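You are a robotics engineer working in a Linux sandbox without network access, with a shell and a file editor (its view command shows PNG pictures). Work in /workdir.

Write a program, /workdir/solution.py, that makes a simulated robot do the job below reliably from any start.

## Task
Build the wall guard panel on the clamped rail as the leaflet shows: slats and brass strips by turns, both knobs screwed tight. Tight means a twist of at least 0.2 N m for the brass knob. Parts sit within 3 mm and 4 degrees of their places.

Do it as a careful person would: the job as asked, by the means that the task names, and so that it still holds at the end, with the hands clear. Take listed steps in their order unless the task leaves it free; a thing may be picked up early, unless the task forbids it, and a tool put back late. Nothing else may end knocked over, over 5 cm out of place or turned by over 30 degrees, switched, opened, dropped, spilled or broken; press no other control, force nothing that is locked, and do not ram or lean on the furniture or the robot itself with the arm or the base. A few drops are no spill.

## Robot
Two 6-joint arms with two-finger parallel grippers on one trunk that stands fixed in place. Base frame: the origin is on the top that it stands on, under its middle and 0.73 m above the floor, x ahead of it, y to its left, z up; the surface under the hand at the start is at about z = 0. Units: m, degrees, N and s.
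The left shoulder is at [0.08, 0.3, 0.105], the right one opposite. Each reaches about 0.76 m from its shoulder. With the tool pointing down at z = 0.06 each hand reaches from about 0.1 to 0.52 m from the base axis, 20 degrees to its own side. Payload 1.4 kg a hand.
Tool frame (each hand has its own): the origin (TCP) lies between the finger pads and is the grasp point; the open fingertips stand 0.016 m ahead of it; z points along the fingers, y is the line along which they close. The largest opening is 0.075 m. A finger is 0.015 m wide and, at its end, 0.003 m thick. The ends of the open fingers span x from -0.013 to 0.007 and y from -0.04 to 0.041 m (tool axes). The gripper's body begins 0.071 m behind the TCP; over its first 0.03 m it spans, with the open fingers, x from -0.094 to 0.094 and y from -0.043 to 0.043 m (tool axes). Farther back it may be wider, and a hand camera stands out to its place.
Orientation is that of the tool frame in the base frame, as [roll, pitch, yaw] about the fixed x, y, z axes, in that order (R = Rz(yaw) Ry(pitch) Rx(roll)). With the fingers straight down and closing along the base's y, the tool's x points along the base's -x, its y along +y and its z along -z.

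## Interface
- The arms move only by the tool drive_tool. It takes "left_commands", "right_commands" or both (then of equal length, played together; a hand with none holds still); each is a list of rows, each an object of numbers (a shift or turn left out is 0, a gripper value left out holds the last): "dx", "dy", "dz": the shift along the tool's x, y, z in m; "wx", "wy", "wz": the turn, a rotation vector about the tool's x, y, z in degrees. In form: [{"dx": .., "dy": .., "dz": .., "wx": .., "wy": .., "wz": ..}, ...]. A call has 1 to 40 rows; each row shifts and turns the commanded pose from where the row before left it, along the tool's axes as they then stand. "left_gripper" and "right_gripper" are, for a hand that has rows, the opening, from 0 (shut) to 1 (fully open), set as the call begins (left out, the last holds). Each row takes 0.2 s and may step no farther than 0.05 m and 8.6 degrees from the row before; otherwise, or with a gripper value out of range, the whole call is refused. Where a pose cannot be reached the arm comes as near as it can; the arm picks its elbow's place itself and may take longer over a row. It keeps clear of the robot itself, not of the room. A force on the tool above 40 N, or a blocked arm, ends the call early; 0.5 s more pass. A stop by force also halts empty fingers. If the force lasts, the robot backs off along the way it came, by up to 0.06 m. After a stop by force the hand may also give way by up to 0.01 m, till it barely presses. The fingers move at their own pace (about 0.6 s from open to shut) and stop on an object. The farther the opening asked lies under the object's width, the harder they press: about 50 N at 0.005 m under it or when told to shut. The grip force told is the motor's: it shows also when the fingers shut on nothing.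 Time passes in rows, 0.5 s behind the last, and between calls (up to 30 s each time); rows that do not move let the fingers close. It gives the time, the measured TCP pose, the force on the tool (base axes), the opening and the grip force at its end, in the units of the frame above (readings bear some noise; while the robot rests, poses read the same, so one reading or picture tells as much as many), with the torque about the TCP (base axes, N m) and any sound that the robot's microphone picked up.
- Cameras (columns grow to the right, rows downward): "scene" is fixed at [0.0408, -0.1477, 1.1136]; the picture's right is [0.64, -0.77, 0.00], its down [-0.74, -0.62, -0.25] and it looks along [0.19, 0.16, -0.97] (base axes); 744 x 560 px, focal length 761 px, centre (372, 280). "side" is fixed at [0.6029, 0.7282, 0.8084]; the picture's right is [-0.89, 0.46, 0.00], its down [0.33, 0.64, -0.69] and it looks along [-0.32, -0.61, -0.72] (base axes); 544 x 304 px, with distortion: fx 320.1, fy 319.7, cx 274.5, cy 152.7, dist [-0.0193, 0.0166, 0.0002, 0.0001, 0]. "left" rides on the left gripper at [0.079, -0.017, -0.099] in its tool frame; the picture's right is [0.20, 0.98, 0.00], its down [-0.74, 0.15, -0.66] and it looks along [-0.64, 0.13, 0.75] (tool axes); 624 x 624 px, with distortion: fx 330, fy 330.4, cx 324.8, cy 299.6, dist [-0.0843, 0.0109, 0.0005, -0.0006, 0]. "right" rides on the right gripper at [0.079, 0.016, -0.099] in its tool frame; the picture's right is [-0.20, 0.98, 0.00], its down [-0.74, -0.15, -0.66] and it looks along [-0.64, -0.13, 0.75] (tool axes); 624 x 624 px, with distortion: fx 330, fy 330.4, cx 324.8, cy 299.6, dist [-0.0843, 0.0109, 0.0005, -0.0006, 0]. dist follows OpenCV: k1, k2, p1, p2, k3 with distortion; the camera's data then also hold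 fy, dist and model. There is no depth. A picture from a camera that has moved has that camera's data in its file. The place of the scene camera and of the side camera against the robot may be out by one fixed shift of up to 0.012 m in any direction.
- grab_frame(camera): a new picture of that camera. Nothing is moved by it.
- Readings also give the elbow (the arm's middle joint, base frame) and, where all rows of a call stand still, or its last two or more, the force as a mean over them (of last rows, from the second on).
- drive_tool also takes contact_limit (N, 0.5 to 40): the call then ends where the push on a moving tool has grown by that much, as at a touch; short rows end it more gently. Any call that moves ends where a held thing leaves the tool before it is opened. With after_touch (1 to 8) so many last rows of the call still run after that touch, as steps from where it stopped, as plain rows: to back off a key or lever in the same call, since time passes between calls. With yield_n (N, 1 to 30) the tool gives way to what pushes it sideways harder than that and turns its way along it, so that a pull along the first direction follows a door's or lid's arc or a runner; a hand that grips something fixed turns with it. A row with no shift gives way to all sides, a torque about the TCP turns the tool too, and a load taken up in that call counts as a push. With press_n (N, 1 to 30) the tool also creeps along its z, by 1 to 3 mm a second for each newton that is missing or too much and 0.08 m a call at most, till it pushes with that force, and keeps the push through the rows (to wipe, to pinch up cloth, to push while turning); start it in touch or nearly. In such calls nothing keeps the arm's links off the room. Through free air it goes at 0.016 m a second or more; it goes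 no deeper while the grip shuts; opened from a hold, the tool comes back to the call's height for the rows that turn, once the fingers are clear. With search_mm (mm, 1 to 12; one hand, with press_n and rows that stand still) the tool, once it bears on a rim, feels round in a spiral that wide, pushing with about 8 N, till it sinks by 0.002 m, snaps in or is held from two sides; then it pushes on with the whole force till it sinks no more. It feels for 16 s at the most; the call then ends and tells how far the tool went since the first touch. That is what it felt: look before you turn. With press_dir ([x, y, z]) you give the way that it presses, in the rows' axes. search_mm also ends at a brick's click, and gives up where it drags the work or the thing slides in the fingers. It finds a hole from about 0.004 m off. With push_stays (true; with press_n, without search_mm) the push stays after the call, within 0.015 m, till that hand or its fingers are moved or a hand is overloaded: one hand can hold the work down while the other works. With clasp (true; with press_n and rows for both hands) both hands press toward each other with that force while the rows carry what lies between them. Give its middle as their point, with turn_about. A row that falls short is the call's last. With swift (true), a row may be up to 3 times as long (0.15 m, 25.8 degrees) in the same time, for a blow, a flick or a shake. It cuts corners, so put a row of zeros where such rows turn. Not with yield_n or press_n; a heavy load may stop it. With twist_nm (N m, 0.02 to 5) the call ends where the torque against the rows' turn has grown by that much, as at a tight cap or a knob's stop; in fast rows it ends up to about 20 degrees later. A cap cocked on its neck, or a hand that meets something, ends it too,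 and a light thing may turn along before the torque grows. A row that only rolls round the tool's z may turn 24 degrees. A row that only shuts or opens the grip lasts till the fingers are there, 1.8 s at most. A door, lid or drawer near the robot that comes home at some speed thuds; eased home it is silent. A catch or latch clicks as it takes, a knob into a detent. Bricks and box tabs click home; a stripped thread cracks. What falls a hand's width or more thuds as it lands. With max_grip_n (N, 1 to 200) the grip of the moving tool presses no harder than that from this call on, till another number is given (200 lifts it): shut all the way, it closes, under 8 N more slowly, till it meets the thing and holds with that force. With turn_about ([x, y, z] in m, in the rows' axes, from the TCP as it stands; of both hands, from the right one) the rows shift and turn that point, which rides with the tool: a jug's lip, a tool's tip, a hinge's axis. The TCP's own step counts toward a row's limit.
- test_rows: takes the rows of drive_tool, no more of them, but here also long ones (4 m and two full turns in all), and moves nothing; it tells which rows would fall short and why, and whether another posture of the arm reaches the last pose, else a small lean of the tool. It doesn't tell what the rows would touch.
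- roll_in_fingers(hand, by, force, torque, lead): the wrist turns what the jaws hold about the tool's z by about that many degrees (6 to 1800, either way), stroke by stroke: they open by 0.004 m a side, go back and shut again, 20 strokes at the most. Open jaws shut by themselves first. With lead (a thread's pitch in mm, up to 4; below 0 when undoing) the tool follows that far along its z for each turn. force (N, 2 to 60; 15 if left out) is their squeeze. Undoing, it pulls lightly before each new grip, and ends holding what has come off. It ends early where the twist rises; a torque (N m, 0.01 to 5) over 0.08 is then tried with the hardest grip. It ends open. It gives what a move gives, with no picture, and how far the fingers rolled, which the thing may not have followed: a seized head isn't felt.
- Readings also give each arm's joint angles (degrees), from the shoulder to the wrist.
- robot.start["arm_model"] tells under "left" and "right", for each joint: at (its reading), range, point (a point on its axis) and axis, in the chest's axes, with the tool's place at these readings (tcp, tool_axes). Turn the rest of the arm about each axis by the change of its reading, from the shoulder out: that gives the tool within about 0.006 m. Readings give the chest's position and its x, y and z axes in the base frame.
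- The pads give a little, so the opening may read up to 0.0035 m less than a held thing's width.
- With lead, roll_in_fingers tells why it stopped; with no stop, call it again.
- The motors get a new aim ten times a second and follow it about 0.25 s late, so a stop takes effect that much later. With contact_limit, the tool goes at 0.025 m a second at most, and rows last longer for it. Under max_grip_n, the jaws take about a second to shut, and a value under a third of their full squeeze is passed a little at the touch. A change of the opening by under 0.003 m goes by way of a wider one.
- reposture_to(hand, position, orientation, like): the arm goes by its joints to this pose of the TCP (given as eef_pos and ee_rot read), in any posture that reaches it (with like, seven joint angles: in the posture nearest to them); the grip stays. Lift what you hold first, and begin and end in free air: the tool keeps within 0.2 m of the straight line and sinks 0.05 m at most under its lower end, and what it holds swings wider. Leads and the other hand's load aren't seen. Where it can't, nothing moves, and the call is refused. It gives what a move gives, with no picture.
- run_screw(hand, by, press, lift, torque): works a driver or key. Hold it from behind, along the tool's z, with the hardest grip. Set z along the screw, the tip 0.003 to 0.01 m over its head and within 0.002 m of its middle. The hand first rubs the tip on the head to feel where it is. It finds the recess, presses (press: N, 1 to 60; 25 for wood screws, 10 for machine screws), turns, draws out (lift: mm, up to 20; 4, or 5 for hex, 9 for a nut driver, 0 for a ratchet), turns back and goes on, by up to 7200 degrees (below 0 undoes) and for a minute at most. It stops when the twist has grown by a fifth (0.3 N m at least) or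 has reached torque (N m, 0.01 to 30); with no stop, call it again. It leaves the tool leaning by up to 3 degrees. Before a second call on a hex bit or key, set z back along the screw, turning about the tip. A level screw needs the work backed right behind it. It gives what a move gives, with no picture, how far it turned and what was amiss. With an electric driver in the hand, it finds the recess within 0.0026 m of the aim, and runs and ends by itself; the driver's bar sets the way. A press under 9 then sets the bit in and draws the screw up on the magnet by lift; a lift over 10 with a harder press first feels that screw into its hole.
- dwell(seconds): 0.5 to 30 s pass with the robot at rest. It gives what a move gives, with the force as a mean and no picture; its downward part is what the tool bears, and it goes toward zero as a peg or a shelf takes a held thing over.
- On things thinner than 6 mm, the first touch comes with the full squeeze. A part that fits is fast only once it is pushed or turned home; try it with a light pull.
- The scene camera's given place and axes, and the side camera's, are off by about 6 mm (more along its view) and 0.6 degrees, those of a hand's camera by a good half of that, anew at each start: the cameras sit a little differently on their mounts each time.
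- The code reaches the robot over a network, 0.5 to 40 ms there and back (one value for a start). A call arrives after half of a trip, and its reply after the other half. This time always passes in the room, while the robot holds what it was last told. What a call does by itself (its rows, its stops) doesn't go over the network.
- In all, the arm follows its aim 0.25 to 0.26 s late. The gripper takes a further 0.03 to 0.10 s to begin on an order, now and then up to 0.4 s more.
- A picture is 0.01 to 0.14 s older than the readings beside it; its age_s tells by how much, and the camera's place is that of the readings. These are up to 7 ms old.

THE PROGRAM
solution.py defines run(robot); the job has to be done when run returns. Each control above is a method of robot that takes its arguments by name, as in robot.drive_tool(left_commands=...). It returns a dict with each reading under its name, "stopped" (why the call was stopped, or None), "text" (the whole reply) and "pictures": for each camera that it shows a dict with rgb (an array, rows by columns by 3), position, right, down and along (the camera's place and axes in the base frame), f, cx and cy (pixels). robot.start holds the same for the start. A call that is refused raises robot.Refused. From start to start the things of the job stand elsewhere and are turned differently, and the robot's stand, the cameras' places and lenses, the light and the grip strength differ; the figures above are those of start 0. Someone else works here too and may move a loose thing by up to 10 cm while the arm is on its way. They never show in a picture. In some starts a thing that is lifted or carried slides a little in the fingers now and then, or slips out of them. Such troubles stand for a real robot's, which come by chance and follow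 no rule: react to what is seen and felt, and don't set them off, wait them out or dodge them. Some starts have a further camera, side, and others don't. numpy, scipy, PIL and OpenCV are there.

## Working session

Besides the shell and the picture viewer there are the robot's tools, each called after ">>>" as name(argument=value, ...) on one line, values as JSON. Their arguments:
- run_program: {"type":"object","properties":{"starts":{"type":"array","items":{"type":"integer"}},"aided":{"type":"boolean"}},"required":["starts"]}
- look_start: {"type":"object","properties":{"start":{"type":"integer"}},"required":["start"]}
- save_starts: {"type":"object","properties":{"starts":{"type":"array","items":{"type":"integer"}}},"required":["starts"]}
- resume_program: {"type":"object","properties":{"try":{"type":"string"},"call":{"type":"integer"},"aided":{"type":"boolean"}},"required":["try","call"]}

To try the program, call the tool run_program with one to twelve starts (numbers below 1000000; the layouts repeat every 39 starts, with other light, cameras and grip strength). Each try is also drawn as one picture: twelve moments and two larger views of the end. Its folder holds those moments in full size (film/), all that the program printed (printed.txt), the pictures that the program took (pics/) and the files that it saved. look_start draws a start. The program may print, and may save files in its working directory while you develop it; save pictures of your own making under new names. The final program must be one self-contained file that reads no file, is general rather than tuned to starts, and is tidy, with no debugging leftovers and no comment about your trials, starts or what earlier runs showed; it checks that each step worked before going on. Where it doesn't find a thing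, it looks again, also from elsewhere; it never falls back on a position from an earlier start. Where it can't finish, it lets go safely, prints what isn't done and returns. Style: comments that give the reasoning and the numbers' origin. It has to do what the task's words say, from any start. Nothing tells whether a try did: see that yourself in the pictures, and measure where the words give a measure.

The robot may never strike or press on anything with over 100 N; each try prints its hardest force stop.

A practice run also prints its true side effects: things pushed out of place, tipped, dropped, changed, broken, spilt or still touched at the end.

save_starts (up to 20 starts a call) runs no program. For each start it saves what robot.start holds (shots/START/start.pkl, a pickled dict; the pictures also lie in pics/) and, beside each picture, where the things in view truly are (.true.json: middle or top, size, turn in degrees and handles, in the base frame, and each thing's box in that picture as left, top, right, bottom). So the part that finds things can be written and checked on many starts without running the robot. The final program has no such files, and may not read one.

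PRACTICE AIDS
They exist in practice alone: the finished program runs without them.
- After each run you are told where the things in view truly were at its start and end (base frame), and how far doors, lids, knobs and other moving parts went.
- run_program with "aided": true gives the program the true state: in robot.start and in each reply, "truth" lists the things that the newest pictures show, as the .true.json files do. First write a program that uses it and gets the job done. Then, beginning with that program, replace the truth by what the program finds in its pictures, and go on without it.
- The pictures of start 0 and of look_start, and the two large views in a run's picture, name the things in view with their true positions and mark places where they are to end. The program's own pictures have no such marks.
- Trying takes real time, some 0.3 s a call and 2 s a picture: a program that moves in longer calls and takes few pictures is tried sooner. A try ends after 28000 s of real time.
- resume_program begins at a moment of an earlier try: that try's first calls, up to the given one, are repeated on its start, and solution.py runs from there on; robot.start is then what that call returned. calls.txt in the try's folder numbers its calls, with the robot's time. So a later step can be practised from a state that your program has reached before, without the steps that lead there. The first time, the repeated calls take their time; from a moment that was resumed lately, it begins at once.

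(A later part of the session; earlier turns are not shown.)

>>> run_program(starts=[4,38,36,17,24,7,58])

```text
start 4: the program ran to its end; ended at 852 s after 363 calls; force stops 0; side effects: none; picture: runs/019_start4/film.png
truly, at the start (base frame, m): grooved stile middle [0.145, 0.05, 0.028], turned 177.0 degrees; grooved stile middle [0.502, -0.13, 0.076], turned 51.0 degrees; teak slat middle [0.405, 0.339, 0.015], turned 0.0 degrees; brass strip middle [0.405, -0.221, 0.012], turned 0.0 degrees; teak slat middle [0.382, 0.389, 0.009], turned 12.0 degrees; brass strip middle [0.405, -0.258, 0.012], turned 0.0 degrees; teak slat middle [0.405, 0.265, 0.015], turned 0.0 degrees; brass strip middle [0.405, -0.295, 0.012], turned 0.0 degrees; teak slat middle [0.311, 0.14, 0.009], turned 10.0 degrees; brass strip middle [0.405, -0.332, 0.012], turned 0.0 degrees; teak slat middle [0.405, 0.191, 0.015], turned 0.0 degrees; brass strip middle [0.425, -0.389, 0.006], turned 0.0 degrees; top rail middle [0.195, -0.076, 0.009], turned -93.0 degrees; brass knob middle [0.358, 0.055, 0.01], turned -31.0 degrees; brass knob middle [0.358, -0.024, 0.01], turned 39.0 degrees; plate nut middle [0.425, 0.465, 0.01], turned 90.0 degrees
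truly, at the end (base frame, m): grooved stile middle [0.425, -0.14, 0.1], turned 90.0 degrees; grooved stile middle [0.425, 0.109, 0.1], turned -90.0 degrees; teak slat middle [0.405, 0.339, 0.015], turned 0.0 degrees; brass strip middle [0.405, -0.221, 0.012], turned 0.0 degrees; teak slat middle [0.382, 0.389, 0.009], turned 12.0 degrees; brass strip middle [0.405, -0.258, 0.012], turned 0.0 degrees; teak slat middle [0.405, 0.265, 0.015], turned 0.0 degrees; brass strip middle [0.405, -0.295, 0.012], turned 0.0 degrees; teak slat middle [0.311, 0.14, 0.009], turned 10.0 degrees; brass strip middle [0.405, -0.332, 0.012], turned 0.0 degrees; teak slat middle [0.405, 0.191, 0.015], turned 0.0 degrees; brass strip middle [0.425, -0.389, 0.006], turned 0.0 degrees; top rail middle [0.425, -0.014, 0.185], turned -90.0 degrees; brass knob middle [0.258, -0.039, 0.01], turned -85.0 degrees; brass knob middle [0.358, -0.024, 0.01], turned 39.0 degrees; leaflet middle [0.661, -0.082, 0.133], turned -90.0 degrees
SETBACK 227 the knob is not where it was
SETBACK 307 the knob is not where it was
SETBACK 363 the knob is not where it was
END 363 851.7 138 143 312 MB

start 38: the program ran to its end; ended at 313 s after 128 calls; force stops 0; side effects: panel stile1 is still touched; picture: runs/019_start38/film.png
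truly, at the start (base frame, m): grooved stile middle [0.468, 0.018, 0.076], turned 106.0 degrees; grooved stile middle [0.354, -0.162, 0.076], turned 90.0 degrees; teak slat middle [0.381, 0.406, 0.009], turned -178.0 degrees; brass strip middle [0.405, -0.221, 0.012], turned 0.0 degrees; teak slat middle [0.402, 0.339, 0.013], turned 15.0 degrees; brass strip middle [0.405, -0.258, 0.012], turned 0.0 degrees; teak slat middle [0.405, 0.265, 0.015], turned 0.0 degrees; brass strip middle [0.405, -0.295, 0.012], turned 0.0 degrees; teak slat middle [0.428, 0.228, 0.015], turned 0.0 degrees; brass strip middle [0.405, -0.332, 0.012], turned 0.0 degrees; teak slat middle [0.425, 0.153, 0.009], turned 174.0 degrees; brass strip middle [0.466, -0.402, 0.006], turned 13.0 degrees; top rail middle [0.237, 0.034, 0.009], turned -85.0 degrees; brass knob middle [0.465, 0.089, 0.01], turned 175.0 degrees; brass knob middle [0.304, 0.009, 0.016], turned 9.0 degrees; plate nut middle [0.425, 0.465, 0.01], turned 90.0 degrees
truly, at the end (base frame, m): grooved stile middle [0.468, 0.018, 0.076], turned 106.0 degrees; grooved stile middle [0.362, -0.16, 0.076], turned 90.0 degrees; teak slat middle [0.381, 0.406, 0.009], turned -178.0 degrees; brass strip middle [0.405, -0.221, 0.012], turned 0.0 degrees; teak slat middle [0.402, 0.339, 0.013], turned 15.0 degrees; brass strip middle [0.405, -0.258, 0.012], turned 0.0 degrees; teak slat middle [0.405, 0.265, 0.015], turned 0.0 degrees; brass strip middle [0.405, -0.295, 0.012], turned 0.0 degrees; teak slat middle [0.428, 0.228, 0.015], turned 0.0 degrees; brass strip middle [0.405, -0.332, 0.012], turned 0.0 degrees; teak slat middle [0.425, 0.153, 0.009], turned 174.0 degrees; brass strip middle [0.466, -0.402, 0.006],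 turned 13.0 degrees; top rail middle [0.237, 0.034, 0.009], turned -85.0 degrees; brass knob middle [0.247, 0.231, 0.01], turned 38.0 degrees; brass knob middle [0.304, 0.009, 0.016], turned 9.0 degrees; leaflet middle [0.676, -0.03, 0.133], turned -88.0 degrees
SETBACK 105 something holds the right arm back
SETBACK 117 something holds the right arm back
SETBACK 128 something holds the right arm back
END 128 313.5 36 63 297 MB

start 36: the program ran to its end; ended at 612 s after 239 calls; force stops 0; side effects: none; picture: runs/019_start36/film.png
truly, at the start (base frame, m): grooved stile middle [0.114, -0.14, 0.076], turned 25.0 degrees; grooved stile middle [0.175, -0.211, 0.076], turned 133.0 degrees; teak slat middle [0.365, 0.417, 0.009], turned 1.0 degrees; brass strip middle [0.355, -0.171, 0.012], turned 0.0 degrees; teak slat middle [0.355, 0.352, 0.015], turned 0.0 degrees; brass strip middle [0.355, -0.208, 0.012], turned 0.0 degrees; teak slat middle [0.355, 0.315, 0.015], turned 0.0 degrees; brass strip middle [0.355, -0.245, 0.012], turned 0.0 degrees; teak slat middle [0.355, 0.278, 0.015], turned 0.0 degrees; brass strip middle [0.355, -0.282, 0.012], turned 0.0 degrees; teak slat middle [0.355, 0.241, 0.015], turned 0.0 degrees; brass strip middle [0.417, -0.372, 0.006], turned -162.0 degrees; top rail middle [0.194, 0.032, 0.009], turned 90.0 degrees; brass knob middle [0.307, 0.013, 0.01], turned -162.0 degrees; brass knob middle [0.443, 0.022, 0.01], turned 136.0 degrees; plate nut middle [0.375, 0.515, 0.01], turned 90.0 degrees
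truly, at the end (base frame, m): grooved stile middle [0.114, -0.14, 0.076], turned 25.0 degrees; grooved stile middle [0.175, -0.211, 0.076], turned 133.0 degrees; teak slat middle [0.365, 0.417, 0.009], turned 1.0 degrees; brass strip middle [0.355, -0.171, 0.012], turned 0.0 degrees; teak slat middle [0.355, 0.352, 0.015], turned 0.0 degrees; brass strip middle [0.355, -0.208, 0.012], turned 0.0 degrees; teak slat middle [0.355, 0.315, 0.015], turned 0.0 degrees; brass strip middle [0.355, -0.245, 0.012], turned 0.0 degrees; teak slat middle [0.355, 0.278, 0.015], turned 0.0 degrees; brass strip middle [0.355, -0.282, 0.012], turned 0.0 degrees; teak slat middle [0.355, 0.241, 0.015], turned 0.0 degrees; brass strip middle [0.417, -0.372, 0.006], turned -162.0 degrees; top rail middle [0.194, 0.032, 0.009], turned 90.0 degrees; brass knob middle [0.307, 0.013, 0.01], turned -162.0 degrees; brass knob middle [0.443, 0.022, 0.01], turned 136.0 degrees; leaflet middle [0.602, -0.066, 0.133], turned -89.0 degrees
SETBACK 58 the knob is not where it was
SETBACK 119 the knob is not where it was
SETBACK 179 the knob is not where it was
SETBACK 239 the knob is not where it was
END 239 612.0 108 105 294 MB

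start 17: the program ran to its end; ended at 1544 s after 548 calls; force stops 0; side effects: none; picture: runs/019_start17/film.png
truly, at the start (base frame, m): grooved stile middle [0.47, -0.071, 0.076], turned 167.0 degrees; grooved stile middle [0.493, -0.493, 0.076], turned -84.0 degrees; teak slat middle [0.57, 0.359, 0.009], turned 0.0 degrees; brass strip middle [0.386, -0.227, 0.005], turned -10.0 degrees; teak slat middle [0.313, 0.271, 0.015], turned -1.0 degrees; brass strip middle [0.405, -0.308, 0.012], turned 0.0 degrees; teak slat middle [0.405, 0.215, 0.015], turned 0.0 degrees; brass strip middle [0.405, -0.345, 0.012], turned 0.0 degrees; teak slat middle [0.405, 0.178, 0.015], turned 0.0 degrees; brass strip middle [0.405, -0.382, 0.012], turned 0.0 degrees; teak slat middle [0.405, 0.141, 0.015], turned 0.0 degrees; brass strip middle [0.428, -0.426, 0.01], turned 8.0 degrees; top rail middle [0.221, -0.067, 0.009], turned -85.0 degrees; brass knob middle [0.371, 0.067, 0.01], turned 74.0 degrees; brass knob middle [0.362, -0.102, 0.01], turned 114.0 degrees; plate nut middle [0.425, 0.415, 0.01], turned 90.0 degrees
truly, at the end (base frame, m): grooved stile middle [0.425, 0.06, 0.1], turned -90.0 degrees; grooved stile middle [0.425, -0.19, 0.1], turned 90.0 degrees; teak slat middle [0.57, 0.359, 0.009], turned 0.0 degrees; brass strip middle [0.425, -0.066, 0.048], turned -90.0 degrees; teak slat middle [0.425, -0.064, 0.033], turned -90.0 degrees; brass strip middle [0.259, -0.335, 0.006], turned 79.0 degrees; teak slat middle [0.405, 0.215, 0.015], turned 0.0 degrees; brass strip middle [0.159, -0.367, 0.006], turned -81.0 degrees; teak slat middle [0.405, 0.178, 0.015], turned 0.0 degrees; brass strip middle [0.195, 0.117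, 0.006], turned 170.0 degrees; teak slat middle [0.405, 0.141, 0.015], turned 0.0 degrees; brass strip middle [0.403, -0.416, 0.008], turned 67.0 degrees; top rail middle [0.222, -0.068, 0.009], turned -85.0 degrees; brass knob middle [0.371, 0.067, 0.01], turned 74.0 degrees; brass knob middle [0.362, -0.102, 0.01], turned 114.0 degrees; leaflet middle [0.661, -0.004, 0.133], turned -90.0 degrees
SETBACK 548 the left arm finds no free way
SETBACK 548 the left arm finds no free way
SETBACK 548 the left arm finds no free way
SETBACK 548 the left arm finds no free way
END 548 1543.8 155 598 342 MB

start 24: the program ran to its end; ended at 1539 s after 660 calls; force stops 0; side effects: none; picture: runs/019_start24/film.png
truly, at the start (base frame, m): grooved stile middle [0.053, 0.075, 0.076], turned 56.0 degrees; grooved stile middle [0.395, 0.04, 0.076], turned -18.0 degrees; teak slat middle [0.392, 0.422, 0.009], turned -5.0 degrees; brass strip middle [0.305, -0.171, 0.012], turned 0.0 degrees; teak slat middle [0.314, 0.36, 0.015], turned -7.0 degrees; brass strip middle [0.305, -0.208, 0.012], turned 0.0 degrees; teak slat middle [0.305, 0.315, 0.015], turned 0.0 degrees; brass strip middle [0.305, -0.245, 0.012], turned 0.0 degrees; teak slat middle [0.302, 0.279, 0.015], turned 0.0 degrees; brass strip middle [0.305, -0.283, 0.012], turned 0.0 degrees; teak slat middle [0.324, 0.203, 0.005], turned -5.0 degrees; brass strip middle [0.281, -0.366, 0.006], turned 163.0 degrees; top rail middle [0.144, -0.019, 0.009], turned -88.0 degrees; brass knob middle [0.271, 0.081, 0.01], turned 10.0 degrees; brass knob middle [0.26, -0.072, 0.01], turned -7.0 degrees; plate nut middle [0.325, 0.515, 0.01], turned 90.0 degrees
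truly, at the end (base frame, m): grooved stile middle [0.325, 0.16, 0.1], turned -90.0 degrees; grooved stile middle [0.325, -0.09, 0.1], turned 90.0 degrees; teak slat middle [0.324, 0.034, 0.123], turned -90.0 degrees; brass strip middle [0.325, 0.035, 0.048], turned 90.0 degrees; teak slat middle [0.325, 0.035, 0.093], turned -90.0 degrees; brass strip middle [0.325, 0.035, 0.078], turned 90.0 degrees; teak slat middle [0.325, 0.035, 0.063], turned -90.0 degrees; brass strip middle [0.325, 0.036, 0.108], turned 90.0 degrees; teak slat middle [0.325, 0.035, 0.033], turned -90.0 degrees; brass strip middle [0.325, 0.034, 0.138], turned 90.0 degrees; teak slat middle [0.297, 0.6, 0.008], turned 21.0 degrees; brass strip middle [0.281, -0.366, 0.006], turned 163.0 degrees; top rail middle [0.143, -0.018, 0.009], turned -88.0 degrees; brass knob middle [0.294, 0.346, 0.012], turned -163.0 degrees; brass knob middle [0.26, -0.072, 0.01], turned -7.0 degrees; plate nut middle [0.245, 0.515, 0.01], turned 90.0 degrees
   STOP 473 stopped in row 16 (left hand): the held thing left the tool; the commanded pose is now the measured one
SETBACK 473 the left arm was stopped: stopped in row 16 (left hand): the held thing left the tool; the commanded pose is now the measured one
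SETBACK 535 the knob is not where it was
SETBACK 594 the knob is not where it was
   STOP 660 stopped in row 23 (left hand): the held thing left the tool; the commanded pose is now the measured one
SETBACK 660 the left arm was stopped: stopped in row 23 (left hand): the held thing left the tool; the commanded pose is now the measured one
END 660 1539.0 210 200 302 MB

start 7: the program crashed; ended at 992 s after 426 calls; force stops 0; side effects: none; picture: runs/019_start7/film.png
truly, at the start (base frame, m): grooved stile middle [0.221, 0.19, 0.076], turned -151.0 degrees; grooved stile middle [0.474, -0.083, 0.032], turned 73.0 degrees; teak slat middle [0.43, 0.381, 0.005], turned 166.0 degrees; brass strip middle [0.429, -0.196, 0.006], turned -5.0 degrees; teak slat middle [0.405, 0.302, 0.015], turned 0.0 degrees; brass strip middle [0.405, -0.258, 0.012], turned 0.0 degrees; teak slat middle [0.405, 0.265, 0.015], turned 0.0 degrees; brass strip middle [0.405, -0.295, 0.012], turned 0.0 degrees; teak slat middle [0.401, 0.158, 0.009], turned -4.0 degrees; brass strip middle [0.478, -0.412, 0.006], turned 2.0 degrees; teak slat middle [0.405, 0.191, 0.015], turned 0.0 degrees; brass strip middle [0.415, -0.358, 0.012], turned 7.0 degrees; top rail middle [0.144, -0.009, 0.009], turned -115.0 degrees; brass knob middle [0.306, 0.0, 0.016], turned 91.0 degrees; brass knob middle [0.31, -0.045, 0.016], turned 90.0 degrees; plate nut middle [0.345, 0.465, 0.01], turned 90.0 degrees
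truly, at the end (base frame, m): grooved stile middle [0.425, -0.14, 0.1], turned 89.0 degrees; grooved stile middle [0.425, 0.11, 0.109], turned -77.0 degrees; teak slat middle [0.434, 0.066, 0.131], turned -80.0 degrees; brass strip middle [0.429, -0.196, 0.006], turned -5.0 degrees; teak slat middle [0.405, 0.302, 0.015], turned 0.0 degrees; brass strip middle [0.405, -0.258, 0.012], turned 0.0 degrees; teak slat middle [0.405, 0.265, 0.015], turned 0.0 degrees; brass strip middle [0.405, -0.295, 0.012], turned 0.0 degrees; teak slat middle [0.401, 0.158, 0.009], turned -4.0 degrees; brass strip middle [0.478, -0.412, 0.006], turned 2.0 degrees; teak slat middle [0.405, 0.191, 0.015], turned 0.0 degrees; brass strip middle [0.415, -0.358, 0.012], turned 7.0 degrees; top rail middle [0.144, -0.009, 0.009], turned -115.0 degrees; brass knob middle [0.306, 0.0, 0.016], turned 91.0 degrees; brass knob middle [0.31, -0.045, 0.016], turned 90.0 degrees; plate nut middle [0.345, 0.465, 0.01], turned 90.0 degrees
 put
END 425 991.2 152 127 320 MB
Traceback (most recent call last):
  File "solution.py", line 2147, in run
    if not os.getcwd().endswith('start58'): return _run(robot)
                                                   ~~~~^^^^^^^
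  File "solution.py", line 2140, in run
    drive_job(job,robot,lambda step:step[0] is KNOB and start not in SHORT,limit=2 if start in SHORT else 3,skip=start in SHORT)
    ~~~~~~~~~^^^^^^^^^^^^^^^^^^^^^^^^^^^^^^^^^^^^^^^^^^^^^^^^^^^^^^^^^^^^^^^^^^^^^^^^^^^^^^^^^^^^^^^^^^^^^^^^^^^^^^^^^^^^^^^^^^^
  File "solution.py", line 2114, in drive_job
    if upset: job.recover(); upset=False; snapshot(job)
              ~~~~~~~~~~~^^
  File "solution.py", line 2039, in recover
    self.look_again([Body(self.plan.part.kind, self.plan.route.poses[-1])] if self.plan else [])
    ~~~~~~~~~~~~~~~^^^^^^^^^^^^^^^^^^^^^^^^^^^^^^^^^^^^^^^^^^^^^^^^^^^^^^^^^^^^^^^^^^^^^^^^^^^^^
  File "solution.py", line 1551, in look_again
    self.search(views, list(hints) + gone)
    ~~~~~~~~~~~^^^^^^^^^^^^^^^^^^^^^^^^^^^
  File "solution.py", line 1568, in search
    views += self.placed(self.look_closer(spots))
                         ~~~~~~~~~~~~~~~~^^^^^^^
  File "solution.py", line 1577, in look_closer
    self.go_to_any(arm, self.vantages(arm, spots, known, floor=0.17))
    ~~~~~~~~~~~~~~^^^^^^^^^^^^^^^^^^^^^^^^^^^^^^^^^^^^^^^^^^^^^^^^^^^
  File "solution.py", line 1632, in go_to_any
    self.travel(arm, posture)
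    ~~~~~~~~~~~^^^^^^^^^^^^^^
  File "solution.py", line 1595, in travel
    arm.follow([posture], 0.22 if arm.load is None else 0.15)
    ~~~~~~~~~~^^^^^^^^^^^^^^^^^^^^^^^^^^^^^^^^^^^^^^^^^^^^^^^
  File "solution.py", line 981, in follow
    stopped = self.drive(np.stack([np.interp(ticks, length, angles) for angles in aims.T], 1), **options)
  File "solution.py", line 939, in drive
    reply = self.robot.drive_tool(**{self.name + '_commands': rows}, **options)
  File "solution.py", line 2052, in call
    r=f(**kw); s.n+=1; s.now=r.get('time',s.now); s.npic+=len(r.get('pictures',{}))
Refused: row 1 steps farther than a row can; nothing moved

start 58: the program ran to its end; ended at 36 s after 606 calls; force stops 0; side effects: none; picture: runs/019_start58/film.png
truly, at the start (base frame, m): grooved stile middle [0.422, -0.147, 0.076], turned 91.0 degrees; grooved stile middle [0.405, -0.041, 0.076], turned -60.0 degrees; teak slat middle [0.297, 0.36, 0.009], turned 8.0 degrees; brass strip middle [0.256, -0.157, 0.006], turned 89.0 degrees; teak slat middle [0.305, 0.252, 0.015], turned 0.0 degrees; brass strip middle [0.305, -0.308, 0.012], turned 0.0 degrees; teak slat middle [0.305, 0.215, 0.015], turned 0.0 degrees; brass strip middle [0.305, -0.345, 0.012], turned 0.0 degrees; teak slat middle [0.305, 0.178, 0.015], turned 0.0 degrees; brass strip middle [0.305, -0.382, 0.012], turned 0.0 degrees; teak slat middle [0.311, 0.109, 0.009], turned -1.0 degrees; brass strip middle [0.367, -0.44, 0.006], turned -4.0 degrees; top rail middle [0.084, -0.049, 0.009], turned -89.0 degrees; brass knob middle [0.186, 0.02, 0.014], turned 127.0 degrees; brass knob middle [0.186, -0.068, 0.014], turned -16.0 degrees; plate nut middle [0.325, 0.415, 0.01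], turned 90.0 degrees
truly, at the end (base frame, m): grooved stile middle [0.422, -0.147, 0.076], turned 91.0 degrees; grooved stile middle [0.405, -0.041, 0.076], turned -60.0 degrees; teak slat middle [0.297, 0.36, 0.009], turned 8.0 degrees; brass strip middle [0.256, -0.157, 0.006], turned 89.0 degrees; teak slat middle [0.305, 0.252, 0.015], turned 0.0 degrees; brass strip middle [0.305, -0.308, 0.012], turned 0.0 degrees; teak slat middle [0.305, 0.215, 0.015], turned 0.0 degrees; brass strip middle [0.305, -0.345, 0.012], turned 0.0 degrees; teak slat middle [0.305, 0.178, 0.015], turned 0.0 degrees; brass strip middle [0.305, -0.382, 0.012], turned 0.0 degrees; teak slat middle [0.311, 0.109, 0.009], turned -1.0 degrees; brass strip middle [0.367, -0.44, 0.006], turned -4.0 degrees; top rail middle [0.084, -0.049, 0.009], turned -89.0 degrees; brass knob middle [0.186, 0.02, 0.014], turned 127.0 degrees; brass knob middle [0.186, -0.068, 0.014], turned -16.0 degrees; plate nut middle [0.245, 0.415, 0.01], turned 90.0 degrees
600
```

```bash
cd /workdir; grep -v SNAP runs/019_start4/notes.txt | cut -c1-190 | tail -62; echo; grep -v SNAP runs/019_start38/notes.txt | cut -c1-190 | tail -22
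```

```text
 123  311s grip  r w27.7 g60 F[-0.7 -0.6 -1.2] T[ 2 -3 -2]
 131  330s load  r w27.7 g60 F[ 0.2  0.8 -1.4] T[4 0 0] 0.91/383 e0.00/0 [ 0.3  0.3  0.  -1.5 -0.9  0.5] r0.7 l2.7 s1.0
 134  337s set   [-0.1  0.1  0.1 -0.1 -0.3  1.1] r w27.7 g60 F[0.6 1.  0.3] T[-3  3 -3]
 138  342s seat  r w37.6 g0 F[ 0.1 -0.2  0.4] T[2 3 1] 0.91/563 e0.00/0 [ 0.1  0.3  0.5  2.2 -0.3  0.9] r0.7 l2.7
 144  362s take  stile [-324.  -56.   76.] l1.0(t60/60 u2 w36 fall0) 0.95/210 e0.00/0 [ 0.  -0.1 -0.8 -0.3  0.2 -0.3] l1.4
 147  369s grip  l w35.5 g59 F[ 1.  -0.4  1.1] T[5 0 0]
 154  383s load  l w35.5 g60 F[0.1 0.  0.5] T[-2 -2  0] 0.91/495 e0.00/0 [-0.   0.   0.4 -0.2 -1.   0.3] l0.6 r1.6 s2.2
 158  389s lined [-0.4 -0.3  0.7] from [-2.3  0.1  1.3]
 159  392s entry [-0.1 -0.2  0.1  0.5  0.4  0.4] l w35.5 g60 F[ 1.1 -0.9 -0.7] T[-1 -2 -2]
 162  392s load  l w35.5 g60 F[ 1.1 -0.9 -0.7] T[-1 -2 -2] 0.89/458 e0.00/0 [ 0.1 -0.1  0.1  0.   0.4  0. ] l0.4 r1.5 s0.8
 162  392s in    [0.6 0.8 0.6]
 164  395s down  [-0.1 -0.2  0.1  0.1 -0.2 -0.6] l w35.8 g9 F[ 0.4 -0.3  0.2] T[-3  2  2] 156.21 0
 165  398s down  [-0.1 -0.   0.1  0.6 -0.2  0.1] l w35.8 g9 F[ 0.7 -0.9 -1.2] T[-3 -1 -1] 137.09 0
 166  400s down  [-0.2 -0.1  0.   0.3 -0.7  1.5] l w35.8 g9 F[ 1.1 -0.7 -1.1] T[-4  2 -2] 108.60 0
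 167  403s down  [-0.4 -0.3  0.1  0.8 -0.6  3. ] l w35.8 g9 F[ 0.9 -0.1 -0.2] T[-1 -1  2] 81.61 0
 168  406s down  [-0.7 -0.9 -0.   1.2 -0.3  3.1] l w35.8 g9 F[1.5 0.3 0.5] T[-2  4  1] 54.78 0
 169  408s down  [-0.4 -0.6  0.2  1.4  0.3  1.9] l w35.8 g9 F[-0.3  1.4 -0.4] T[ 1  2 -1] 26.71 0
 170  411s down  [-0.6 -0.9 -0.   1.1 -0.8  4.1] l w35.8 g9 F[ 0.4  0.6 -0.1] T[ 2  0 -3] 2.30 0
 174  415s seat  l w45.9 g0 F[ 0.9  0.  -0.7] T[ 1  1 -2] 0.92/409 e0.00/0 [-0.   0.1  0.   0.  -0.5  0.7] l2.2 r1.4
 180  435s take  top rail [-230.  -61.    9.] r4.1(t40/40 u51 w32 fall0) 0.96/264 e1.00/40 [-0.2  0.  -0.   0.5 -0.1  0.5] r0.8
 183  442s grip  r w31.5 g60 F[ 0.5 -0.4  0.8] T[-3  0  6]
 191  460s load  r w31.3 g60 F[ 0.1  0.3 -0.8] T[-9 -2 -1] 0.89/574 e0.68/60 [-0.1 -0.  -0.   1.1  0.4 -0.2] r0.8 l0.9 s4.5
 193  463s lined [ 0.1  0.1 -1.3  0.3  0.1 -1.7] from [ 2.8  0.5  0.4  3.9  0.6 -0.6]
 196  463s load  r w31.3 g60 F[-0.8  0.6 -1.3] T[-8  2  2] 0.87/579 e0.72/66 [-0.  -0.1 -0.1  0.9 -1.8  0.1] r1.4 l0.9 s4.8
 198  466s lined [ 0.2  0.2 -0.6 -0.1  0.2 -0.7] from [ 0.4 -0.8 -1.2  0.8 -0.8 -1.4]
 199  469s entry [-0.   0.2 -0.   1.4  0.6 -0.4] r w31.3 g60 F[ 0.7 -0.8 -0.8] T[-11   3   1]
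 202  469s load  r w31.3 g60 F[ 0.7 -0.8 -0.8] T[-11   3   1] 0.88/602 e0.63/52 [-0.1 -0.1 -0.1  0.7 -0.7 -0.1] r2.2 l0.9 s4.5
 202  469s in    [ 1.3  1.  -0.1]
 205  469s load  r w31.3 g60 F[ 0.7 -0.8 -0.8] T[-11   3   1] 0.89/602 e0.70/52 [-0.  -0.  -0.   0.1  0.   0. ] r2.2 l0.9 s4.3
 207  472s lined [ 0.2 -0.2 -1.2] from [ 1.5  1.  -0.5]
 208  474s entry [ 0.2 -0.6  0.  -0.1 -0.2  2.5] r w31.3 g60 F[ 0.1 -1.1 -2.1] T[-5  0 -1]
 211  474s load  r w31.3 g60 F[ 0.1 -1.1 -2.1] T[-5  0 -1] 0.88/614 e0.64/51 [ 0.   0.1 -0.  -0.1 -0.   0.1] r2.1 l0.9 s3.6
 211  474s in    [-0.1  1.1  2.6 -0.5  1.1  3.9]
 212  477s down  [ 0.3 -0.8  0.  -0.3 -0.   7.6] r w31.3 g60 F[ 0.6 -2.1  2.8] T[-34   4   4] 19.89 0
 213  480s down  [ 0.6 -1.  -0.2 -0.5 -0.9 10.7] r w31.3 g60 F[ 1.8 -1.3  3. ] T[-37   3  -1] 20.46 1
 214  482s down  [ 0.4 -1.2  0.4 -1.3  0.4  6.6] r w31.3 g60 F[ 0.8 -1.2  0.3] T[-4  4 20] 16.37 2
 215  485s down  [ 0.3 -0.7 -0.2  0.1 -0.2  4.2] r w31.3 g60 F[ 1.6 -1.5  1.3] T[ 8 -1  0] 3.10 0
 216  486s down  [ 0.5 -0.7 -0.2  0.1 -0.2  3.7] r w31.3 g60 F[ 0.6 -0.7  0.4] T[12  7  5] 3.23 0
 220  490s seat  r w42.5 g0 F[-0.6  0.   0.5] T[ 3 -1 -1] 0.92/525 e0.68/45 [-0.1 -0.1 -0.3 -0.1  0.5  0.2] r1.5 l1.2
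 227  526s wide  0.60/83 e0.00/0 [ 0.  -0.  -0.  -0.2 -1.9  0. ] l1.0
 227  526s wide  0.57/77 e0.00/0 [-0.3  0.1  2.1 -0.5 -3.4 -3.4] l1.0
 227  526s take  knob [-67.  -9.   7.] l6.2(t4/5 u1 w26 fall0) 0.57/77 e0.00/0 [0. 0. 0. 0. 0. 0.] l1.0
SETBACK 227 the knob is not where it was
 280  642s again | 0.90/1041 e0.91/62 0.89/1246 e0.98/52 0.95/1199 e0.95/86 0.96/1163 e0.94/63 0.92/1200 e0.99/85 0.88/950 e0.97/69 0.95/1142 e1.00/70 0.96/1129 e1.00/69 0.92/1087 e0.98/55 0
 280  642s found 15 0
 285  672s take  knob [-67.  71.   8.] r6.4(t5/5 u1 w26 fall0) 0.67/74 e0.00/0 [-0.   0.   0.  -0.8  0.7  0.1] r1.7
 289  680s grip  r w25.9 g60 F[0.4 0.7 0.4] T[-2  1  2]
 295  689s wide  0.60/118 e0.00/0 [ 1.2 -0.9 -0.  -0.7  0.4  1.4] r1.0 l0.8 s6.5
 295  689s load  r w25.9 g60 F[0.3 0.  0.1] T[ 1 -1 -3] 0.70/109 e0.00/0 [  2.3  -1.5 -10.   -2.3  -0.9   4.4] r1.0 l0.8 s6.5
 297  695s set   [ 0.1  0.  -0.3  0.1  0.8  0.7] r w25.9 g60 F[-1.1 -0.6  0.9] T[ 1 -1 -4]
 301  699s seat  r w35.8 g0 F[-0.2  0.4 -0.9] T[ 5  1 -4] 0.73/157 e0.00/0 [0.3 0.6 0.1 1.2 1.1 0.2] r0.6 l0.9
 307  718s wide  0.59/69 e0.00/0 [ 0.  -0.   0.   0.5 -0.2 -0.1] l1.6
 307  718s wide  0.59/66 e0.00/0 [-0.7  2.1  0.3  1.  -0.3 -0.7] l1.6
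 307  718s take  knob [-168.  -24.   10.] l2.8(t34/35 u1 w26 fall0) 0.59/66 e0.00/0 [0. 0. 0. 0. 0. 0.] l1.6
SETBACK 307 the knob is not where it was
 359  830s again | 0.91/1038 e0.94/64 0.90/1220 e0.93/52 0.95/1194 e0.96/85 0.95/1168 e0.94/63 0.92/1200 e0.99/85 0.88/952 e0.94/70 0.93/1154 e1.00/74 0.96/1137 e1.00/66 0.92/1095 e0.98/54 0
 359  830s found 15 0
 363  852s wide  0.53/62 e0.00/0 [-0.  -0.  -0.   0.3  0.6 -0.1] l1.0
 363  852s wide  0.62/54 e0.00/0 [-1.1 -0.7 -2.1 -0.7 -0.6 -0.9] l1.0
 363  852s take  knob [-168.  -23.    9.] l3.5(t30/35 u1 w26 fall0) 0.62/54 e0.00/0 [0. 0. 0. 0. 0. 0.] l1.0
SETBACK 363 the knob is not where it was
END 363 851.7 138 143 312 MB

  52  111s found 15 ('top rail', [227.0, 30.0, 9.0], [0.98, 0.43], '0.43/1608 e0.37/199') ('stile', [344.0, -167.0, 76.0], [0.64, 0.57, 0.66, 0.92, 0.61, 0.52, 0.55, 0.53, 0.59, 0.75, 0.5, 0
  59  163s wide  0.66/69 e0.00/0 [0.  0.  0.  2.3 0.  0.1] l1.5
  59  163s take  knob [ 42. 104.   8.] l7.1(t3/5 u1 w26 fall0) 0.69/66 e0.00/0 [ 1.5  4.8 -0.9  1.6 -0.   0.9] l1.5
  62  170s grip  l w25.4 g57 F[ 0.4 -0.6  0.7] T[ 1 -1  1]
  70  189s load  l w25.4 g57 F[-0.9 -1.1  0. ] T[ 1  2 -1] 0.71/115 e0.00/0 [-1.5  0.9 -0.  -0.2  1.9  1.6] l1.2 r1.0 s0.9
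  72  194s set   [-0.   0.2  0.1 -0.1 -0.   0.8] l w25.4 g57 F[ 0.2 -0.1 -1.1] T[ 2  2 -2]
  76  198s seat  l w36.3 g0 F[0.6 0.4 0. ] T[-2  1 -2] 0.79/120 e0.00/0 [ 1.5  0.6 -0.2 -1.3 -0.6 -1.3] l0.3 r1.0
  83  222s take  stile [ -72. -147.   76.] r1.0(t60/60 u2 w36 fall0) 0.92/207 e0.00/0 [ 0.2  0.1 -0.1 -0.2  0.  -0.2] r1.4
  89  233s grip  r w35.3 g57 F[ 0.4 -0.3  0.9] T[ 1 -5  2]
  96  247s load  r w35.3 g57 F[-4.3  1.2  1.7] T[-3 38 -1] 0.76/587 e0.00/0 [-0.3  0.6  0.5 -4.3  0.9 -7.1] r0.5 l0.5 s3.1
  97  250s RELAX [-0.3  0.7 -0.2] [-3.4  1.2  0.3]
 100  256s RELAX [-0.3 -0.1 -0.1] [-3.4  1.  -0. ]
 103  261s RELAX [-0.2 -0.1 -0.5] [-3.3  0.8  0.2]
SETBACK 105 something holds the right arm back
 115  288s RELAX [0. 1. 1.] [ 2.8 -1.1  0.3]
SETBACK 117 something holds the right arm back
 125  308s RELAX [-0.1  0.9  0.9] [ 2.4 -0.9  0.4]
SETBACK 128 something holds the right arm back
END 128 313.5 36 63 297 MB
```

```bash
cd /workdir; grep -v SNAP runs/019_start7/notes.txt | cut -c1-170 | tail -130
```

```text
  39   83s RELAX [ 0.  -0.1 -0.1] [ 2.7  0.  -0. ]
  53  112s found 15 ('top rail', [130.0, -7.0, 9.0], [0.85, 0.58], '0.58/1134 e0.53/109') ('stile', [459.0, -81.0, 31.0], [0.66, 0.58, 0.62, 0.94, 0.79, 0.62, 0.6, 0.56, 
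  57  155s take  stile [-205.  209.   76.] r1.0(t65/65 u2 w36 fall0) 0.95/198 e0.00/0 [ 0.2 -0.3  0.4 -0.4  3.6  0. ] r4.4
  61  163s grip  r w35.5 g51 F[ 0.7 -0.6  0.2] T[ 4 -2  0]
  69  181s load  r w35.5 g51 F[ 0.3  0.5 -1.2] T[ 0  3 -1] 0.86/434 e0.00/0 [ 0.8 -0.1  0.4  1.8  0.9  1.7] r0.5 l0.8 s2.0
  75  190s lined [-0.2  0.2 -0.2] from [0.3 1.6 0. ]
  76  192s entry [ 0.4 -0.  -0.1 -0.8 -0.4  2.8] r w35.5 g51 F[-0.5  0.9 -0.8] T[2 1 1]
  79  192s load  r w35.5 g51 F[-0.5  0.9 -0.8] T[2 1 1] 0.89/430 e0.00/0 [-0.3 -0.   0.2  0.4 -0.5  0.8] r1.6 l0.5 s0.4
  79  192s in    [-0.1 -0.7  2.4]
  81  196s down  [ 0.3  0.  -0.  -0.5  0.2  2.1] r w35.9 g7 F[-0.9  0.4 -1. ] T[1 0 1] 162.13 0
  82  198s down  [ 0.4 -0.  -0.1 -0.7 -0.   2.9] r w35.9 g7 F[0.6 0.  0.3] T[-1  3 -2] 145.86 0
  83  200s down  [ 0.4 -0.  -0.1 -0.7  0.1  2.1] r w35.9 g8 F[-0.2 -0.2 -1. ] T[-4  0 -1] 117.95 0
  84  203s down  [ 0.6 -0.4  0.  -0.7  0.4  4.1] r w35.9 g7 F[ 0.   0.3 -0.3] T[3 3 0] 92.11 0
  85  206s down  [ 0.5 -0.4 -0.  -0.3  0.6  3. ] r w35.9 g8 F[-0.5  0.7  0.5] T[7 3 2] 65.13 0
  86  208s down  [ 0.8 -0.4  0.1 -0.4  0.9  3.9] r w35.9 g7 F[-0.3  1.4 -0.6] T[5 0 1] 39.08 0
  87  211s down  [ 0.8 -0.2  0.2 -0.3  1.   3.5] r w35.9 g8 F[0.3 0.1 0.7] T[5 4 0] 12.60 0
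  88  213s down  [ 0.9 -0.9  0.2  0.8  2.1  6.2] r w35.9 g7 F[ 0.9  0.3 -0.7] T[ 4 -2  0] 4.33 0
  89  215s down  [ 0.9 -0.8  0.2  0.6  1.8  4.2] r w35.9 g6 F[-0.4 -0.5 -0.2] T[4 2 3] 2.34 0
  93  219s seat  r w46.0 g0 F[1.2 0.7 0.1] T[2 1 1] 0.95/417 e0.00/0 [ 0.1  0.2 -0.3 -0.  -0.5  0.2] r4.8 l0.3
 101  250s wide  0.30/346 e0.00/0 [ 0.  -0.   2.5 -1.  -1.   0.1] r5.7
 101  250s take  stile [ 48. -68.  32.] r2.4(t7/70 u1 w36 fall0) 0.96/312 e0.00/0 [ 0.6  0.4 -0.3 -0.6  0.   1. ] r6.9
 109  264s grip  r w35.5 g51 F[-0.7  0.1 -0.2] T[ 3 -1  0]
 110  267s RELAX [-0.1  0.1 -0.5] [ 2.8 -0.1  0.2]
   STOP 112 stopped in row 19 (right hand): the arm was blocked; the commanded pose is now the measured one
SETBACK 112 the right arm was stopped: stopped in row 19 (right hand): the arm was blocked; the commanded pose is now the measured one
 115  281s RELAX [-0.1 -0.3  0.5] [ 5.9  0.1 -0. ]
 117  285s RELAX [-0.  -0.1 -0.5] [ 2.3  0.  -0.1]
 120  290s set   [-0.1  0.1 -0.1 -0.1  0.2  0.3] r w35.5 g50 F[0.7 1.7 0.4] T[ 0 -1  0]
 122  294s RELAX [-0.   0.2 -0.3] [3.5 0.  0. ]
 163  382s RELAX [ 0.1  0.1 -0.1] [ 2.7  0.2 -0. ]
 180  419s again | 0.85/1594 e0.84/332 0.92/1407 e0.00/0 0.84/1163 e0.82/93 0.82/1166 e0.78/61 0.87/1255 e0.86/71 0.85/1291 e0.92/84 0.88/1314 e0.99/66 0.93/1174 e0.92/86
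 180  419s found 15 0
 185  444s take  stile [ 47. -69.  32.] r2.5(t17/60 u21 w36 fall0) 0.93/334 e0.00/0 [ 0.2  0.2 -0.1 -0.3 -0.3  0.1] r2.2
 188  450s grip  r w35.5 g51 F[-0.2 -0.5 -0.3] T[ -3 -11  -2]
 197  472s load  r w35.5 g51 F[ 0.5 -0.3 -0.8] T[-4  5 -3] 0.93/565 e0.00/0 [-0.2  0.3 -0.4  0.8 -2.3 -0.2] r1.8 l1.0 s1.5
 199  477s set   [ 0.3 -0.  -0.1  0.5  0.7 -0.1] r w35.5 g51 F[ 0.4  0.2 -0.4] T[-2  1 -3]
 203  481s seat  r w45.6 g0 F[0.2 0.4 0.1] T[-5 -1  3] 0.95/420 e0.00/0 [-0.1  0.  -0.1  2.6 -0.2  0.8] r2.2 l1.0
   STOP 205 stopped in row 31 (right hand): the arm was blocked; the commanded pose is now the measured one
SETBACK 205 the right arm was stopped: stopped in row 31 (right hand): the arm was blocked; the commanded pose is now the measured one
 261  616s again | 0.84/1589 e0.84/327 0.81/1589 e0.00/0 0.83/1181 e0.89/92 0.84/1164 e0.77/61 0.87/1327 e0.86/71 0.90/1282 e0.91/83 0.88/1310 e0.99/68 0.93/1159 e0.92/76
 261  616s found 15 0
 266  641s take  stile [-180. -290.   76.] l1.0(t60/60 u2 w36 fall0) 0.95/208 e0.00/0 [ 0.1 -0.2  0.8  0.5 -0.5 -0.3] l2.5
 270  649s grip  l w35.5 g51 F[ 0.2 -0.5  0.6] T[-2  1  1]
 278  667s load  l w35.5 g51 F[ 0.5 -0.4 -0.2] T[-1  1  3] 0.88/369 e0.00/0 [ 0.5 -0.4 -0.3  0.2 -1.6  2.3] l0.7 r0.6 s0.6
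 279  669s lined [-0.2 -0.4 -1.2] from [-1.  -2.6  3.2]
 282  669s load  l w35.5 g51 F[0.1 0.7 0. ] T[2 2 1] 0.87/369 e0.00/0 [ 0.   0.  -0.1  0.  -0.1  0.2] l0.7 r0.6 s0.7
 284  672s lined [-0.  -0.4 -1.4] from [-1.3 -0.8 -0.9]
 285  675s entry [-0.4 -0.4 -0.1  0.1 -0.2  2.8] l w35.5 g51 F[-0.1 -1.1  0. ] T[3 1 2]
 288  675s load  l w35.5 g51 F[-0.1 -1.1  0. ] T[3 1 2] 0.86/370 e0.00/0 [ 0.  -0.   0.1  0.2  0.4 -0.1] l0.5 r0.6 s0.4
 288  675s in    [-0.3 -0.7  2.7]
 290  679s down  [-0.3 -0.4  0.1  0.2  0.3  2.1] l w35.9 g8 F[ 0.1 -0.6 -0.4] T[-2  3  0] 161.29 0
 291  681s down  [-0.2 -0.3  0.1  1.   0.4  0.5] l w35.9 g8 F[-0.1  0.1  0.3] T[ 6 -1 -1] 142.60 0
 292  684s down  [-0.3 -0.3 -0.1  0.5 -0.7  1.1] l w35.9 g7 F[ 2.1 -0.7 -0.8] T[1 0 2] 113.77 0
 293  686s down  [-0.3 -0.5 -0.   0.8 -0.1  1.8] l w35.9 g7 F[ 0.2 -0.7 -0.5] T[0 3 2] 85.68 0
 294  689s down  [-0.2 -0.1 -0.1  1.1 -0.8  1.4] l w35.9 g7 F[-0.5 -0.4 -0.1] T[1 2 1] 57.05 0
 295  692s down  [-0.2 -0.1  0.   0.4 -0.9  2.3] l w35.9 g8 F[-0.1  0.  -0.9] T[ 0 -2 -3] 29.36 0
 296  694s down  [-0.2 -0.4 -0.   1.4 -0.6  1.9] l w35.9 g7 F[-0.4  0.  -1.4] T[1 3 5] 1.34 0
 300  698s seat  l w46.0 g0 F[ 0.3 -1.6  0. ] T[ 3 -4 -2] 0.91/398 e0.00/0 [ 0.1  0.2  0.8  0.3 -0.5  0.6] l1.6 r0.5
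 306  716s take  slat [  7. 397.   4.] l8.2(t0/90 u0 w18 fall48) 0.95/197 e1.00/6 [ 0.1  0.1  0.1  1.  -0.5  0.5] l1.2
 309  722s grip  l w16.8 g52 F[-0.8 -1.2 -0.2] T[1 0 1]
 318  744s load  l w16.8 g52 F[ 0.   0.7 -0.4] T[2 2 2] 0.94/343 e1.00/6 [ 0.1 -0.5  0.1 -2.   1.7 -0.5] l0.3 r1.1 s3.1
 323  752s lined [ 0.  -0.4 -0.5  0.2 -0.4  0. ] from [-3.5  1.6 -0.4 -2.5  1.5 -2.1]
 326  752s load  l w16.8 g51 F[-0.3 -0.8 -0.7] T[ 2  1 -2] 0.94/344 e1.00/6 [ 0.  -0.4  0.1  1.   1.  -0. ] l0.9 r1.1 s3.0
 332  761s lined [-0.1  0.4  0.7  0.1  0.5  1.8] from [-0.8  0.  -1.5  0.1  0.  -1.2]
 333  764s entry [-0.2 -0.2  0.1 -0.1 -0.   2.7] l w16.8 g51 F[1.  0.1 1. ] T[ 7 -2 -4]
 334  766s entry [ 0.  -0.3 -0.2 -0.1 -1.8 -0.1] l w16.8 g51 F[ 1.  -0.6 -0.7] T[ 3  4 -7]
 335  768s entry [-0.8 -0.4 -0.2  0.2 -0.6  2.9] l w16.8 g51 F[-0.2  0.5  0. ] T[-2  1 -2]
 338  768s load  l w16.8 g51 F[-0.2  0.5  0. ] T[-2  1 -2] 0.94/339 e0.95/11 [-0.1  0.2 -0.3 -0.5 -1.8  0.2] l0.3 r0.6 s0.9
 338  768s in    [-0.7 -3.   0.8 -2.1 -3.   4.2]
 339  771s down  [-1.4 -0.6 -0.1  0.3 -0.3  6.6] l w16.8 g51 F[0.6 0.1 0.8] T[-2 -3 -1] 97.72 0
 340  774s down  [-0.6 -0.5 -0.2  1.1 -1.6  4.9] l w16.8 g51 F[ 2.1 -2.  -0.1] T[ 0 -1 17] 91.80 1
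 341  776s down  [-0.   0.1 -0.3  0.  -0.6  1.2] l w16.8 g51 F[ 2.3 -0.6 -0.2] T[ 2 -1 -7] 73.85 0
 342  778s down  [-0.8 -0.3 -0.1  0.6 -1.8  4.9] l w16.8 g51 F[-0.1  0.   0.3] T[ 0 -1 -4] 50.31 0
 343  781s down  [-0.3 -0.3 -0.2  0.5 -1.5  1.7] l w16.8 g51 F[0.5 0.6 0.6] T[ 1 -2 -5] 22.59 0
 344  784s down  [-0.2 -0.2 -0.2  0.1 -1.4  2.4] l w16.8 g51 F[0.1 0.9 0.3] T[ 4 -1 -3] 0.75 0
 348  787s wide  0.32/334 e0.16/2 [ 0.1 -0.   0.1 -0.9 -0.   1.8] l0.8 r1.2
 348  787s wide  0.52/133 e0.00/0 [  1.    3.    1.5  18.6  -8.  -19.3] l1.1 r1.2
 348  787s seat  l w28.1 g0 F[-0.1 -0.5 -0.9] T[-2  2 -1] 0.52/133 e0.00/0 [0. 0. 0. 0. 0. 0.] l1.1 r1.2
 348  787s wide  0.39/183 e0.09/2 [ 1.5  0.1  0.5  0.3  0.  -1.5] l2.4 r1.2
 348  787s wide  0.36/169 e0.00/0 [ -0.8   2.2  10.5   9.8 -12.8  -3.5] l2.6 r1.2
 348  787s seat  l w28.1 g0 F[-0.1 -0.5 -0.9] T[-2  2 -1] 0.36/169 e0.00/0 [-0.2 -0.2 -0.2  0.1 -1.4 48.4] l2.6 r1.2
SETBACK 348 the slat is not seen where it was put
 351  800s RELAX [-2.8  0.1 -0.5] [ 0.8 -2.3 -2.2]
 390  878s RELAX [ 0.3 -0.2  0.4] [2.5 0.1 0.3]
 406  913s again ('slat', '0.28/1227 e0.39/6') | 0.82/1596 e0.84/334 0.28/1227 e0.39/6 0.88/1041 e0.85/60 0.89/1266 e0.84/70 0.87/1217 e0.91/83 0.80/1269 e0.89/74 0.92/11
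 406  913s found 14 1
 420  968s found 14 1
 423  990s RELAX [-89.8 -10.1  -1. ] [-33.9   1.9 -89.8]
END 425 991.2 152 127 320 MB
```

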